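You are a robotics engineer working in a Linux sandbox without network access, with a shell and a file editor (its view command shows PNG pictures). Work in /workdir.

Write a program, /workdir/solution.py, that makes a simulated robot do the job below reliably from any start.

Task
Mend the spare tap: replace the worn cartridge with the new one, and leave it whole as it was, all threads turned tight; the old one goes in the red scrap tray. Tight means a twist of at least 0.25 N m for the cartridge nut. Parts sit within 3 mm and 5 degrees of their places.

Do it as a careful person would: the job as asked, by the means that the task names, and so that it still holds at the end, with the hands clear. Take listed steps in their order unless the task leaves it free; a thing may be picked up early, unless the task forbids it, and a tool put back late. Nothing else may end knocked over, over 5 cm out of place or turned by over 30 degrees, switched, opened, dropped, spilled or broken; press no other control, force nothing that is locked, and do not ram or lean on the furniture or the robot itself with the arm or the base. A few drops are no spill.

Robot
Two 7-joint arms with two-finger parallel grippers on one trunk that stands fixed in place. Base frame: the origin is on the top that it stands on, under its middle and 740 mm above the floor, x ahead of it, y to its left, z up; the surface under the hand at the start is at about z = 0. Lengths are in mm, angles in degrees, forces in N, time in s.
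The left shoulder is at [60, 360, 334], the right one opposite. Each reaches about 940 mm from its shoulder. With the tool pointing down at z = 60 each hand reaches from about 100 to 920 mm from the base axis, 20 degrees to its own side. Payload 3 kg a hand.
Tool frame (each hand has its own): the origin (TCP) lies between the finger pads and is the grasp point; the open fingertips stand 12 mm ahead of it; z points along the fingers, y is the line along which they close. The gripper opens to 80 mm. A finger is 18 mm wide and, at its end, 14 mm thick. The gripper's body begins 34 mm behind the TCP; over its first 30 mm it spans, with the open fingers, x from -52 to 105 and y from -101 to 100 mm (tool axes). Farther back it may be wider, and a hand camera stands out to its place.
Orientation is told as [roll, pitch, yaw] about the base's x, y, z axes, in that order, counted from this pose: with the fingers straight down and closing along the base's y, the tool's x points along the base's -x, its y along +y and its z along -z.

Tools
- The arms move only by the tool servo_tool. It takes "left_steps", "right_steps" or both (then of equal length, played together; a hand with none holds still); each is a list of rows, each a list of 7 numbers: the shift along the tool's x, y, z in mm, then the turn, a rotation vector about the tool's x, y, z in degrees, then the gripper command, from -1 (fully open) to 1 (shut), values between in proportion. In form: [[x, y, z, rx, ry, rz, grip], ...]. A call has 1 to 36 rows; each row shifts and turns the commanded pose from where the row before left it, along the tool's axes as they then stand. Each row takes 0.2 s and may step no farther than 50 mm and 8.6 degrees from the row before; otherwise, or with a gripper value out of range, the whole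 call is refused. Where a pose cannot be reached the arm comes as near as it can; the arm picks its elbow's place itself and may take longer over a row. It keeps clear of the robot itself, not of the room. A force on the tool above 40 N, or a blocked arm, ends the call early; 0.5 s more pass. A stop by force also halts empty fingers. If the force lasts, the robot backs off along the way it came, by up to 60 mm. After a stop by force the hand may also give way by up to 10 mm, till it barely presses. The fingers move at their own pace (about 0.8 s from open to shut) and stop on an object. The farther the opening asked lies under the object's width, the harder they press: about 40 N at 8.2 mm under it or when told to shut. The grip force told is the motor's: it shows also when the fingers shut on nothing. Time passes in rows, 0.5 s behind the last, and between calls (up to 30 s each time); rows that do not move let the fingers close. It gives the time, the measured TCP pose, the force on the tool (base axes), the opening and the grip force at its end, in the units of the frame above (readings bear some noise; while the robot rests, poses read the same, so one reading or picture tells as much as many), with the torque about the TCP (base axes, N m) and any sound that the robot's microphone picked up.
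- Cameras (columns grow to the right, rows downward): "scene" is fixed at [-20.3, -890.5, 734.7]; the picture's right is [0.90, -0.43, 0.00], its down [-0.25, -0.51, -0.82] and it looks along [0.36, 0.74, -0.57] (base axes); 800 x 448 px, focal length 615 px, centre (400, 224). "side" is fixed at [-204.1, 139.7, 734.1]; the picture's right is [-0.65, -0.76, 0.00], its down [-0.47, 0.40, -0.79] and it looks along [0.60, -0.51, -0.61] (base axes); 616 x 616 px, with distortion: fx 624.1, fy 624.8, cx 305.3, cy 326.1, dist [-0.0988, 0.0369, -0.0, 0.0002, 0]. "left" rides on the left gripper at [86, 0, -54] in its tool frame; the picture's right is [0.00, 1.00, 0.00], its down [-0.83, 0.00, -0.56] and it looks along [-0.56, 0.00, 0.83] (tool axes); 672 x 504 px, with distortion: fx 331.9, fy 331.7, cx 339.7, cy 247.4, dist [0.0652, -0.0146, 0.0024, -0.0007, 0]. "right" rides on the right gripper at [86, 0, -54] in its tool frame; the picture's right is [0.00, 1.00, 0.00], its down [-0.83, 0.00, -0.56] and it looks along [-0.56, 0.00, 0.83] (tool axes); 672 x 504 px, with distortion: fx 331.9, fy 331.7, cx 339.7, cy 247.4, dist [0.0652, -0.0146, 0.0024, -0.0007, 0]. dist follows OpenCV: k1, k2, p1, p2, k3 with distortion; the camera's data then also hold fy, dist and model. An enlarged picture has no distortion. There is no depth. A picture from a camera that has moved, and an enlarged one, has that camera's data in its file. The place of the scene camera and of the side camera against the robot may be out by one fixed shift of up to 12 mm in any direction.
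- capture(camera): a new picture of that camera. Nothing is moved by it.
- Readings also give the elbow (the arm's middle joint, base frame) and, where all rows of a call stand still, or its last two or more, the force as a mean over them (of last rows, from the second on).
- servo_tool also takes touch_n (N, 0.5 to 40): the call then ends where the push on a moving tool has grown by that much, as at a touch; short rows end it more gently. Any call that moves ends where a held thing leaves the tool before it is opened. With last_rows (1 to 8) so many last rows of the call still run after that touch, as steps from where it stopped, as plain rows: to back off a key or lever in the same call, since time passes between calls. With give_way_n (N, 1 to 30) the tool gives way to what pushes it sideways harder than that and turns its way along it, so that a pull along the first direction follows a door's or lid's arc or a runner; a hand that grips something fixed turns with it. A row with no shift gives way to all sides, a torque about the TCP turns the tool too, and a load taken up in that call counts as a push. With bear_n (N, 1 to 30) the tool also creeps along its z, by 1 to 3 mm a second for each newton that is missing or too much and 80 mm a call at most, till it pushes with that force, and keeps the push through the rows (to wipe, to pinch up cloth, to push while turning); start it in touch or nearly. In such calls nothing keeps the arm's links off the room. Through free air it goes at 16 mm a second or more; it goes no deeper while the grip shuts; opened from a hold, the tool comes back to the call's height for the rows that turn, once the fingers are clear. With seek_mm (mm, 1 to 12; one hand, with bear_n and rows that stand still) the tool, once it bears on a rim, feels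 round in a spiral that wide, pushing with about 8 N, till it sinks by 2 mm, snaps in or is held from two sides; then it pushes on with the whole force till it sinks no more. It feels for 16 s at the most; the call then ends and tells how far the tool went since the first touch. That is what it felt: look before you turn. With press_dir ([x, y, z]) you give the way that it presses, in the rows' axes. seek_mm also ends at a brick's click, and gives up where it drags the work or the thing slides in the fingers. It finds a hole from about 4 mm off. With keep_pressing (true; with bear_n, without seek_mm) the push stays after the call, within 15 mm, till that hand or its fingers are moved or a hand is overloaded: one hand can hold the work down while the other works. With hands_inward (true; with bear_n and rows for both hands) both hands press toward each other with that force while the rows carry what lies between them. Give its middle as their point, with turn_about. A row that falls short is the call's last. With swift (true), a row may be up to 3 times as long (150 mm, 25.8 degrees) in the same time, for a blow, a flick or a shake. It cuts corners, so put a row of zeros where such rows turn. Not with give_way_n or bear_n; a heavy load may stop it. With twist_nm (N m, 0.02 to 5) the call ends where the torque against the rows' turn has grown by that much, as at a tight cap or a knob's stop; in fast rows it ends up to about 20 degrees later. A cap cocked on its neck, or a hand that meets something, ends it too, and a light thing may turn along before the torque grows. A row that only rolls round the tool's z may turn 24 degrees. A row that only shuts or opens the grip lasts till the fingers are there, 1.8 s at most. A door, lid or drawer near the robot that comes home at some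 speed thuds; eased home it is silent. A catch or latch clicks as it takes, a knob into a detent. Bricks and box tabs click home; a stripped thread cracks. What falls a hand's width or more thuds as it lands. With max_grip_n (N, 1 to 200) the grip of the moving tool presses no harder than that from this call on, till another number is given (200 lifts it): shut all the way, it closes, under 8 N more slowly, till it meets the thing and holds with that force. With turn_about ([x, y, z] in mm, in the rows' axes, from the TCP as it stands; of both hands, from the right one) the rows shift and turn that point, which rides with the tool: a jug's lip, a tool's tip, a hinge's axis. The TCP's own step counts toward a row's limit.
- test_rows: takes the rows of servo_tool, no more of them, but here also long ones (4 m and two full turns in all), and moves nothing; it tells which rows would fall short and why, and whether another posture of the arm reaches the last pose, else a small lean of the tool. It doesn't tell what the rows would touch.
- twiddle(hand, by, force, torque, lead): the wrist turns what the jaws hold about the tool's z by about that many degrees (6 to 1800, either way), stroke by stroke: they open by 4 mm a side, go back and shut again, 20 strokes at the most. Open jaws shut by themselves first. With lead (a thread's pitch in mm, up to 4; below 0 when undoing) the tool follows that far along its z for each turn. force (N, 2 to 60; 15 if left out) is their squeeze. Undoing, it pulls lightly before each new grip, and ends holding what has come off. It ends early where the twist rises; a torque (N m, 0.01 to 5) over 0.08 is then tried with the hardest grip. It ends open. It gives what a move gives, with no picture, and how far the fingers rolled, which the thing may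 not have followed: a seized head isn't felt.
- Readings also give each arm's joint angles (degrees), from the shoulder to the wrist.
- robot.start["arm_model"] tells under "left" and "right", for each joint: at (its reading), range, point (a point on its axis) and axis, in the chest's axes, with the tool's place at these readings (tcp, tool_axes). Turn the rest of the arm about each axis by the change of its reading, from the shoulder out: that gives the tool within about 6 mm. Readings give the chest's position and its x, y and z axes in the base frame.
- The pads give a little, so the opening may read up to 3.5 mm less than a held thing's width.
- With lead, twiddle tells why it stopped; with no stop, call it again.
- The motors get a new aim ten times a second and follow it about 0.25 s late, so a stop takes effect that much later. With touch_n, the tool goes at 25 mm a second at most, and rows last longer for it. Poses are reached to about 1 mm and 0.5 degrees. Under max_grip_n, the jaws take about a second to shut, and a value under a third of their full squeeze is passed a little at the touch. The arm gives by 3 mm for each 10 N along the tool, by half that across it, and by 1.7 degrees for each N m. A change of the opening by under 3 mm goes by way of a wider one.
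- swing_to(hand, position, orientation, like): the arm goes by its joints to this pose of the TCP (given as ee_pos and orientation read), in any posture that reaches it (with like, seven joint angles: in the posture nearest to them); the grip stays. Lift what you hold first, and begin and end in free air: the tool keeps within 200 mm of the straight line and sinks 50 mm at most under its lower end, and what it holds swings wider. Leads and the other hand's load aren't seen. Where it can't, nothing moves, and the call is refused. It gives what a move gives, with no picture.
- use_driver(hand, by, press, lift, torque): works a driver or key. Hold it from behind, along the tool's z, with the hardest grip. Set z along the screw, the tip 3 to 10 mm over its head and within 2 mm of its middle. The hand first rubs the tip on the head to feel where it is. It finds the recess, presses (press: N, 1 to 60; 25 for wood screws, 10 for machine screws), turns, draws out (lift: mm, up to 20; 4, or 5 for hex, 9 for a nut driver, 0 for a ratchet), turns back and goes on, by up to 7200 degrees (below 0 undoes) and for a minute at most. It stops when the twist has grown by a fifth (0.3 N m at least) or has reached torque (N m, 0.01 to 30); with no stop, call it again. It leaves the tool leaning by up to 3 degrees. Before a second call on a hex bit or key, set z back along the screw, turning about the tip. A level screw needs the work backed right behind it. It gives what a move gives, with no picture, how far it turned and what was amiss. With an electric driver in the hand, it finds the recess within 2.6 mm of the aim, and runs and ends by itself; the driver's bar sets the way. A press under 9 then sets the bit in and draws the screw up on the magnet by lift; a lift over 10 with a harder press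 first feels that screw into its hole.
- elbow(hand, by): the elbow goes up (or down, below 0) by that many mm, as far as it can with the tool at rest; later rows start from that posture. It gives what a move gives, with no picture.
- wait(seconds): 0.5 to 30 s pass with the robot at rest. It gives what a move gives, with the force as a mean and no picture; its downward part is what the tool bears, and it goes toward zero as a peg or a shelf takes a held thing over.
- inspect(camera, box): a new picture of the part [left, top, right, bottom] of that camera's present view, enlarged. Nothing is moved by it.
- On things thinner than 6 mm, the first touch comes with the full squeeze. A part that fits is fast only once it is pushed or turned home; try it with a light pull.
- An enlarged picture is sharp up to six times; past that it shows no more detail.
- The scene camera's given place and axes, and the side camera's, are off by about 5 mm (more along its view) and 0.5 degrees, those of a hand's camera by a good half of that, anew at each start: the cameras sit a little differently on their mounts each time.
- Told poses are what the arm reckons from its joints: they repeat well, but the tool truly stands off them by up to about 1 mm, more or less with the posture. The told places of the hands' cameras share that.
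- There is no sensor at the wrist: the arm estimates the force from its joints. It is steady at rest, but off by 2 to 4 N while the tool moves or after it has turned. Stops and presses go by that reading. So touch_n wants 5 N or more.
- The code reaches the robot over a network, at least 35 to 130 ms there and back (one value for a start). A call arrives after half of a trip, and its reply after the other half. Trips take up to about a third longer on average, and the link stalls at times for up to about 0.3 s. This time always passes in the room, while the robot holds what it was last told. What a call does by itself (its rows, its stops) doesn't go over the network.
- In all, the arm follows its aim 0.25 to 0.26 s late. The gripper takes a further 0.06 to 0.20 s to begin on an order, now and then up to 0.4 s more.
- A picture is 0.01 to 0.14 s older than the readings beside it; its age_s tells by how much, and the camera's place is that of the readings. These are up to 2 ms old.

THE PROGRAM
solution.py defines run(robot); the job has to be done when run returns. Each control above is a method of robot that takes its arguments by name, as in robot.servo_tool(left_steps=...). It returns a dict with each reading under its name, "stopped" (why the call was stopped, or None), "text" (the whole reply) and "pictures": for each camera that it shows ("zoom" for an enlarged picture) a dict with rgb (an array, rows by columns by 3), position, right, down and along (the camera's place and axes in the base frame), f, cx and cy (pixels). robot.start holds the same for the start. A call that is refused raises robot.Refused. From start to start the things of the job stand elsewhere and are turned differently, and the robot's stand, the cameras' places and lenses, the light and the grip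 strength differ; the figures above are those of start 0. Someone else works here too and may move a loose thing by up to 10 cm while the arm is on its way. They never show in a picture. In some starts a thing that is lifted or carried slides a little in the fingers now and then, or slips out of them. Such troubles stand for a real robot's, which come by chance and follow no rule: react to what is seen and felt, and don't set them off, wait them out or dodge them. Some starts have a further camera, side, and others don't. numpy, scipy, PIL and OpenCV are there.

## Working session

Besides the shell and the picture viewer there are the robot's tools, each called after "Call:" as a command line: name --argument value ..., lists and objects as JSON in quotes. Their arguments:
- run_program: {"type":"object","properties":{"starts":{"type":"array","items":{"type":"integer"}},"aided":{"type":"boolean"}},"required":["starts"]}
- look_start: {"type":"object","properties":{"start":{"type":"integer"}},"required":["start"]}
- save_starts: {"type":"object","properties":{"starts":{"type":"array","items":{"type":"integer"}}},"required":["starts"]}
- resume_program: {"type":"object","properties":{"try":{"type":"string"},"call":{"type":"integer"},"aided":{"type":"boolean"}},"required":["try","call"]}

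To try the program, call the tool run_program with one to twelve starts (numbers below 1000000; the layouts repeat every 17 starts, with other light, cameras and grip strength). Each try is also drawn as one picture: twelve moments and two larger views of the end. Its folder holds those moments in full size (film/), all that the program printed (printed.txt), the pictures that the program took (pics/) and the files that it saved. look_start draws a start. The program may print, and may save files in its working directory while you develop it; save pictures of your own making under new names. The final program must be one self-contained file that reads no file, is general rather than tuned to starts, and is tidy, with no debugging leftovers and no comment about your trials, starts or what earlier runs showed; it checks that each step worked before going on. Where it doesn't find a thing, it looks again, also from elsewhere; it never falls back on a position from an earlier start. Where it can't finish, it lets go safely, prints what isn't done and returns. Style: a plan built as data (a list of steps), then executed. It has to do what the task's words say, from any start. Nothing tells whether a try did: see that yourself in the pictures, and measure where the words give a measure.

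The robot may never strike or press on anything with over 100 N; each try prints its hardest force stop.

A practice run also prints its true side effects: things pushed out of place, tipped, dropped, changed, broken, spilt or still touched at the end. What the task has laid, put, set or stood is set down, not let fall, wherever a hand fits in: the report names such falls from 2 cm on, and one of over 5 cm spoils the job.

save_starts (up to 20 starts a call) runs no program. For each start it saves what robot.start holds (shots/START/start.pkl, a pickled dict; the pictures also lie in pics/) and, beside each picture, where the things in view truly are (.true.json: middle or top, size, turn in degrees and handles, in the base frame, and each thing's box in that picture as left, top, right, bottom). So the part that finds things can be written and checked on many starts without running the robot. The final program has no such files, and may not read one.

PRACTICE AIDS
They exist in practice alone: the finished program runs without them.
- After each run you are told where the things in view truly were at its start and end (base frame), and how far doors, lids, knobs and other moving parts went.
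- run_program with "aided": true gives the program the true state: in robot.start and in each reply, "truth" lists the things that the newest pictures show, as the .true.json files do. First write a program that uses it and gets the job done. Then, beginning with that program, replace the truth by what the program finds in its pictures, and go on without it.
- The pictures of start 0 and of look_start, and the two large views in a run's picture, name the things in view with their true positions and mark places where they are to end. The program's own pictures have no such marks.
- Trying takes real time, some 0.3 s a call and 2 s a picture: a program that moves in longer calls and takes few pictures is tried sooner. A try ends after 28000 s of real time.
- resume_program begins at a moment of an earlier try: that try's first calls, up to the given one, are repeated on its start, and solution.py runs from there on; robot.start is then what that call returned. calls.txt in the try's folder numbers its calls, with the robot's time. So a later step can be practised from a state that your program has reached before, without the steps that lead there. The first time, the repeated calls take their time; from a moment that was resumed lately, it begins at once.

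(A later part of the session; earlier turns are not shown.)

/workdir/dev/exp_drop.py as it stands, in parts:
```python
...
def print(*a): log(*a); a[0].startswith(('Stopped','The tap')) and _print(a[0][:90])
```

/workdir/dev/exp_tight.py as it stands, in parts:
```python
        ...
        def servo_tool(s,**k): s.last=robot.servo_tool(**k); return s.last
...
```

Call:
resume_program --try "038_start149" --call 407

```text
start 149: the program ran to its end; ended at 657 s after 28 calls; force stops 0; side effects: tp nut is still touched; picture: runs/040_start149/film.png
truly, at the start (base frame, mm): new cartridge middle [131.0, -156.0, 33.0], turned -28.0 degrees; tap dome middle [185.0, -250.0, 84.0], turned -90.0 degrees; spare tap lever middle [213.0, -250.0, 121.0], turned -90.0 degrees; red scrap tray top [244.0, -107.0, 4.0], turned 75.0 degrees; teal baby t-shirt middle [389.0, 98.0, 25.0], its own corners (two of the hem, then the upper outer ends) [[440.0, 158.0, 6.0], [434.0, 133.0, 5.0], [473.0, 80.0, 9.0], [373.0, 136.0, 10.0]], the middle of its top edge [341.0, 92.0, 9.0], 29% lying open; leaflet middle [454.0, -254.0, 133.0], turned -88.0 degrees; pink baby bottle middle [340.0, -601.0, 53.0], turned -105.0 degrees; laundry tray middle [305.0, 95.0, 18.0], turned -90.0 degrees; blue baby bottle middle [250.0, -601.0, 53.0], turned -80.0 degrees; scrap tray middle [244.0, -107.0, 13.0], turned -105.0 degrees; yellow baby bottle middle [160.0, -601.0, 53.0], turned -70.0 degrees; orange baby t-shirt middle [215.0, 108.0, 23.0], its own corners (two of the hem, then the upper outer ends) [[218.0, 94.0, 9.0], [225.0, 112.0, 5.0], [157.0, 169.0, 5.0], [295.0, 114.0, 5.0]], the middle of its top edge [203.0, 9.0, 6.0], 29% lying open
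truly, at the end (base frame, mm): new cartridge middle [184.0, -250.0, 91.0], turned -90.0 degrees; cartridge nut middle [185.0, -250.0, 85.0], turned 18.0 degrees; tap dome middle [125.0, -80.0, 22.0], turned 0.0 degrees; spare tap lever middle [294.0, -371.0, 13.0], turned -140.0 degrees; worn cartridge middle [244.0, -107.0, 37.0], turned -90.0 degrees; red scrap tray top [244.0, -107.0, 4.0], turned 75.0 degrees; scrap tray middle [244.0, -107.0, 13.0], turned -105.0 degrees; leaflet middle [454.0, -254.0, 133.0], turned -88.0 degrees; yellow baby bottle middle [160.0, -601.0, 53.0], turned -70.0 degrees; blue baby bottle middle [250.0, -601.0, 53.0], turned -80.0 degrees; orange baby t-shirt middle [215.0, 108.0, 23.0], its own corners (two of the hem, then the upper outer ends) [[218.0, 94.0, 9.0], [225.0, 112.0, 5.0], [157.0, 169.0, 5.0], [295.0, 114.0, 5.0]], the middle of its top edge [203.0, 9.0, 6.0], 29% lying open; laundry tray middle [305.0, 95.0, 18.0], turned -90.0 degrees; pink baby bottle middle [340.0, -601.0, 53.0], turned -105.0 degrees; teal baby t-shirt middle [389.0, 98.0, 25.0], its own corners (two of the hem, then the upper outer ends) [[440.0, 158.0, 6.0], [434.0, 133.0, 5.0], [473.0, 80.0, 9.0], [373.0, 136.0, 10.0]], the middle of its top edge [341.0, 92.0, 9.0], 29% lying open
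start [184.2, -249.7, 92.9] [0.0, -0.1, -103.5] 65.2 [0.03, -0.19, 0.22]
shut 48.2 -103.2 -0.1
[(0.5, -0.04), (0.6, 0.66), (1.0, 0.29), (1.3, -0.44), (1.5, 0.13), (1.9, 0.01), (2.2, -0.45), (2.6, -0.53), (3.0, -0.6), (3.4, -0.51), (4.3, -0.27), (5.3, 0.03), (6.6, -0.19), (7.6, -0.09), (8.7, 0.23), (8.9, 0.31), (8.9, -0.04), (8.9, 0.05), (8.9, 0.35), (8.9, 0.44), (8.9, 0.49), (9.0, 0.28), (8.9, 0.14), (8.9, 0.04), (8.9, -0.06), (8.9, 0.4)]
```

```bash
cd /workdir && cat > solution.py <<'E'
def run(robot):
    r = robot.servo_tool(left_steps=[[0,0,-20,0,0,0,-0.7]]*4)
    print(r["left_ee_pos"])
E
```

```text
(no output)
```

Call:
resume_program --try "038_start151" --call 251

```text
start 151: the program ran to its end; ended at 437 s after 1 calls; force stops 0; side effects: none; picture: runs/041_start151/film.png
truly, at the start (base frame, mm): new cartridge middle [87.0, -161.0, 33.0], turned -161.0 degrees; tap dome middle [235.0, -250.0, 84.0], turned -90.0 degrees; spare tap lever middle [263.0, -250.0, 121.0], turned -90.0 degrees; red scrap tray top [298.0, -115.0, 4.0], turned -108.0 degrees; leaflet middle [549.0, -270.0, 133.0], turned -89.0 degrees; pink baby bottle middle [390.0, -601.0, 53.0], turned -105.0 degrees; blue baby bottle middle [300.0, -601.0, 53.0], turned -80.0 degrees; teal baby t-shirt middle [439.0, 98.0, 25.0], its own corners (two of the hem, then the upper outer ends) [[490.0, 158.0, 6.0], [484.0, 133.0, 5.0], [523.0, 80.0, 9.0], [423.0, 136.0, 10.0]], the middle of its top edge [391.0, 92.0, 9.0], 29% lying open; yellow baby bottle middle [210.0, -601.0, 53.0], turned -70.0 degrees; scrap tray middle [298.0, -115.0, 13.0], turned 72.0 degrees; laundry tray middle [355.0, 95.0, 18.0], turned -90.0 degrees
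truly, at the end (base frame, mm): new cartridge middle [233.0, -250.0, 91.0], turned -90.0 degrees; cartridge nut middle [235.0, -250.0, 85.0], turned -105.0 degrees; tap dome middle [396.0, -180.0, 22.0], turned -70.0 degrees; spare tap lever middle [202.0, -90.0, 13.0], turned -70.0 degrees; worn cartridge middle [297.0, -115.0, 37.0], turned -90.0 degrees; red scrap tray top [298.0, -115.0, 4.0], turned -108.0 degrees; scrap tray middle [298.0, -115.0, 13.0], turned 72.0 degrees; leaflet middle [549.0, -270.0, 133.0], turned -89.0 degrees; yellow baby bottle middle [210.0, -601.0, 53.0], turned -70.0 degrees; blue baby bottle middle [300.0, -601.0, 53.0], turned -80.0 degrees; orange baby t-shirt middle [265.0, 109.0, 23.0], its own corners (two of the hem, then the upper outer ends) [[268.0, 94.0, 9.0], [275.0, 112.0, 5.0], [207.0, 169.0, 5.0], [345.0, 114.0, 5.0]], the middle of its top edge [253.0, 9.0, 6.0], 29% lying open; laundry tray middle [355.0, 95.0, 18.0], turned -90.0 degrees; pink baby bottle middle [390.0, -601.0, 53.0], turned -105.0 degrees; teal baby t-shirt middle [439.0, 98.0, 25.0], its own corners (two of the hem, then the upper outer ends) [[490.0, 158.0, 6.0], [484.0, 133.0, 5.0], [523.0, 80.0, 9.0], [423.0, 136.0, 10.0]], the middle of its top edge [391.0, 92.0, 9.0], 29% lying open
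[236.1, -248.8, 172.1]
```

Call:
resume_program --try "038_start149" --call 407

```text
start 149: the program ran to its end; ended at 629 s after 1 calls; force stops 0; side effects: none; picture: runs/042_start149/film.png
truly, at the start (base frame, mm): new cartridge middle [131.0, -156.0, 33.0], turned -28.0 degrees; tap dome middle [185.0, -250.0, 84.0], turned -90.0 degrees; spare tap lever middle [213.0, -250.0, 121.0], turned -90.0 degrees; red scrap tray top [244.0, -107.0, 4.0], turned 75.0 degrees; teal baby t-shirt middle [389.0, 98.0, 25.0], its own corners (two of the hem, then the upper outer ends) [[440.0, 158.0, 6.0], [434.0, 133.0, 5.0], [473.0, 80.0, 9.0], [373.0, 136.0, 10.0]], the middle of its top edge [341.0, 92.0, 9.0], 29% lying open; leaflet middle [454.0, -254.0, 133.0], turned -88.0 degrees; pink baby bottle middle [340.0, -601.0, 53.0], turned -105.0 degrees; laundry tray middle [305.0, 95.0, 18.0], turned -90.0 degrees; blue baby bottle middle [250.0, -601.0, 53.0], turned -80.0 degrees; scrap tray middle [244.0, -107.0, 13.0], turned -105.0 degrees; yellow baby bottle middle [160.0, -601.0, 53.0], turned -70.0 degrees; orange baby t-shirt middle [215.0, 108.0, 23.0], its own corners (two of the hem, then the upper outer ends) [[218.0, 94.0, 9.0], [225.0, 112.0, 5.0], [157.0, 169.0, 5.0], [295.0, 114.0, 5.0]], the middle of its top edge [203.0, 9.0, 6.0], 29% lying open
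truly, at the end (base frame, mm): new cartridge middle [184.0, -250.0, 91.0], turned -90.0 degrees; cartridge nut middle [185.0, -250.0, 85.0], turned 10.0 degrees; tap dome middle [125.0, -80.0, 22.0], turned 0.0 degrees; spare tap lever middle [294.0, -371.0, 13.0], turned -140.0 degrees; worn cartridge middle [244.0, -107.0, 37.0], turned -90.0 degrees; red scrap tray top [244.0, -107.0, 4.0], turned 75.0 degrees; scrap tray middle [244.0, -107.0, 13.0], turned -105.0 degrees; leaflet middle [454.0, -254.0, 133.0], turned -88.0 degrees; yellow baby bottle middle [160.0, -601.0, 53.0], turned -70.0 degrees; blue baby bottle middle [250.0, -601.0, 53.0], turned -80.0 degrees; orange baby t-shirt middle [215.0, 108.0, 23.0], its own corners (two of the hem, then the upper outer ends) [[218.0, 94.0, 9.0], [225.0, 112.0, 5.0], [157.0, 169.0, 5.0], [295.0, 114.0, 5.0]], the middle of its top edge [203.0, 9.0, 6.0], 29% lying open; laundry tray middle [305.0, 95.0, 18.0], turned -90.0 degrees; pink baby bottle middle [340.0, -601.0, 53.0], turned -105.0 degrees; teal baby t-shirt middle [389.0, 98.0, 25.0], its own corners (two of the hem, then the upper outer ends) [[440.0, 158.0, 6.0], [434.0, 133.0, 5.0], [473.0, 80.0, 9.0], [373.0, 136.0, 10.0]], the middle of its top edge [341.0, 92.0, 9.0], 29% lying open
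[184.8, -248.8, 173.4]
```

```bash
cd /workdir && cat > solution.py <<'E'
def run(robot):
    s = robot.start
    r = robot.servo_tool(left_steps=[[0,0,0,0,0,0,1]])
    r = robot.wait(seconds=0.5)
    print("shut", r["left_width"], r["left_orientation"][2], r["left_ft_torque"][2])
    out = []
    for step in [0.5]*4 + [1]*4 + [2]*4:
        r = robot.servo_tool(left_steps=[[0,0,0,0,0,step,1],[0,0,0,0,0,0,1],[0,0,0,0,0,0,1]])
        out.append((round(r["left_orientation"][2]-s["left_orientation"][2],1), r["left_ft_torque"][2]))
    print(out)
    robot.servo_tool(left_steps=[[0,0,0,0,0,0,-0.7]]+[[0,0,-20,0,0,0,-0.7]]*4)
E
```

```text
(no output)
```

Call:
resume_program --try "038_start151" --call 251

```text
start 151: the program ran to its end; ended at 454 s after 15 calls; force stops 0; side effects: none; picture: runs/043_start151/film.png
truly, at the start (base frame, mm): new cartridge middle [87.0, -161.0, 33.0], turned -161.0 degrees; tap dome middle [235.0, -250.0, 84.0], turned -90.0 degrees; spare tap lever middle [263.0, -250.0, 121.0], turned -90.0 degrees; red scrap tray top [298.0, -115.0, 4.0], turned -108.0 degrees; leaflet middle [549.0, -270.0, 133.0], turned -89.0 degrees; pink baby bottle middle [390.0, -601.0, 53.0], turned -105.0 degrees; blue baby bottle middle [300.0, -601.0, 53.0], turned -80.0 degrees; teal baby t-shirt middle [439.0, 98.0, 25.0], its own corners (two of the hem, then the upper outer ends) [[490.0, 158.0, 6.0], [484.0, 133.0, 5.0], [523.0, 80.0, 9.0], [423.0, 136.0, 10.0]], the middle of its top edge [391.0, 92.0, 9.0], 29% lying open; yellow baby bottle middle [210.0, -601.0, 53.0], turned -70.0 degrees; scrap tray middle [298.0, -115.0, 13.0], turned 72.0 degrees; laundry tray middle [355.0, 95.0, 18.0], turned -90.0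 degrees
truly, at the end (base frame, mm): new cartridge middle [233.0, -250.0, 91.0], turned -90.0 degrees; cartridge nut middle [235.0, -250.0, 85.0], turned -106.0 degrees; tap dome middle [396.0, -180.0, 22.0], turned -70.0 degrees; spare tap lever middle [202.0, -90.0, 13.0], turned -70.0 degrees; worn cartridge middle [297.0, -115.0, 37.0], turned -90.0 degrees; red scrap tray top [298.0, -115.0, 4.0], turned -108.0 degrees; scrap tray middle [298.0, -115.0, 13.0], turned 72.0 degrees; leaflet middle [549.0, -270.0, 133.0], turned -89.0 degrees; yellow baby bottle middle [210.0, -601.0, 53.0], turned -70.0 degrees; blue baby bottle middle [300.0, -601.0, 53.0], turned -80.0 degrees; orange baby t-shirt middle [265.0, 109.0, 23.0], its own corners (two of the hem, then the upper outer ends) [[268.0, 94.0, 9.0], [275.0, 112.0, 5.0], [207.0, 169.0, 5.0], [345.0, 114.0, 5.0]], the middle of its top edge [253.0, 9.0, 6.0], 29% lying open; laundry tray middle [355.0, 95.0, 18.0], turned -90.0 degrees; pink baby bottle middle [390.0, -601.0, 53.0], turned -105.0 degrees; teal baby t-shirt middle [439.0, 98.0, 25.0], its own corners (two of the hem, then the upper outer ends) [[490.0, 158.0, 6.0], [484.0, 133.0, 5.0], [523.0, 80.0, 9.0], [423.0, 136.0, 10.0]], the middle of its top edge [391.0, 92.0, 9.0], 29% lying open
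shut 48.7 172.1 -0.02
[(-0.4, 0.3), (-0.7, 0.17), (-1.4, 0.3), (-1.7, 0.12), (-2.5, 0.12), (-3.9, 0.05), (-4.9, 0.05), (-5.8, 0.07), (-7.4, 0.29), (-8.9, 0.44), (-10.9, 0.56), (-13.2, 0.53)]
```

Call:
resume_program --try "038_start149" --call 407

```text
start 149: the program ran to its end; ended at 646 s after 15 calls; force stops 0; side effects: none; picture: runs/044_start149/film.png
truly, at the start (base frame, mm): new cartridge middle [131.0, -156.0, 33.0], turned -28.0 degrees; tap dome middle [185.0, -250.0, 84.0], turned -90.0 degrees; spare tap lever middle [213.0, -250.0, 121.0], turned -90.0 degrees; red scrap tray top [244.0, -107.0, 4.0], turned 75.0 degrees; teal baby t-shirt middle [389.0, 98.0, 25.0], its own corners (two of the hem, then the upper outer ends) [[440.0, 158.0, 6.0], [434.0, 133.0, 5.0], [473.0, 80.0, 9.0], [373.0, 136.0, 10.0]], the middle of its top edge [341.0, 92.0, 9.0], 29% lying open; leaflet middle [454.0, -254.0, 133.0], turned -88.0 degrees; pink baby bottle middle [340.0, -601.0, 53.0], turned -105.0 degrees; laundry tray middle [305.0, 95.0, 18.0], turned -90.0 degrees; blue baby bottle middle [250.0, -601.0, 53.0], turned -80.0 degrees; scrap tray middle [244.0, -107.0, 13.0], turned -105.0 degrees; yellow baby bottle middle [160.0, -601.0, 53.0], turned -70.0 degrees; orange baby t-shirt middle [215.0, 108.0, 23.0], its own corners (two of the hem, then the upper outer ends) [[218.0, 94.0, 9.0], [225.0, 112.0, 5.0], [157.0, 169.0, 5.0], [295.0, 114.0, 5.0]], the middle of its top edge [203.0, 9.0, 6.0], 29% lying open
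truly, at the end (base frame, mm): new cartridge middle [184.0, -250.0, 91.0], turned -90.0 degrees; cartridge nut middle [185.0, -250.0, 85.0], turned 9.0 degrees; tap dome middle [125.0, -80.0, 22.0], turned 0.0 degrees; spare tap lever middle [294.0, -371.0, 13.0], turned -140.0 degrees; worn cartridge middle [244.0, -107.0, 37.0], turned -90.0 degrees; red scrap tray top [244.0, -107.0, 4.0], turned 75.0 degrees; scrap tray middle [244.0, -107.0, 13.0], turned -105.0 degrees; leaflet middle [454.0, -254.0, 133.0], turned -88.0 degrees; yellow baby bottle middle [160.0, -601.0, 53.0], turned -70.0 degrees; blue baby bottle middle [250.0, -601.0, 53.0], turned -80.0 degrees; orange baby t-shirt middle [215.0, 108.0, 23.0], its own corners (two of the hem, then the upper outer ends) [[218.0, 94.0, 9.0], [225.0, 112.0, 5.0], [157.0, 169.0, 5.0], [295.0, 114.0, 5.0]], the middle of its top edge [203.0, 9.0, 6.0], 29% lying open; laundry tray middle [305.0, 95.0, 18.0], turned -90.0 degrees; pink baby bottle middle [340.0, -601.0, 53.0], turned -105.0 degrees; teal baby t-shirt middle [389.0, 98.0, 25.0], its own corners (two of the hem, then the upper outer ends) [[440.0, 158.0, 6.0], [434.0, 133.0, 5.0], [473.0, 80.0, 9.0], [373.0, 136.0, 10.0]], the middle of its top edge [341.0, 92.0, 9.0], 29% lying open
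shut 48.2 -103.2 -0.1
[(0.2, 0.1), (-0.1, 0.3), (-0.5, 0.49), (-1.1, 0.84), (-1.8, 0.76), (-2.9, 0.4), (-4.0, 0.39), (-4.9, 0.58), (-7.2, 0.52), (-9.2, 0.49), (-11.5, 0.42), (-13.4, 0.4)]
```

```bash
cd /workdir && cp solution_final_037.py solution.py && cmp solution.py runs/038_start777777/solution.py && cmp solution.py runs/037_start119/solution.py && python3 -m py_compile solution.py && echo "final file restored" && wc -l solution.py
```

```text
final file restored
1709 solution.py
```

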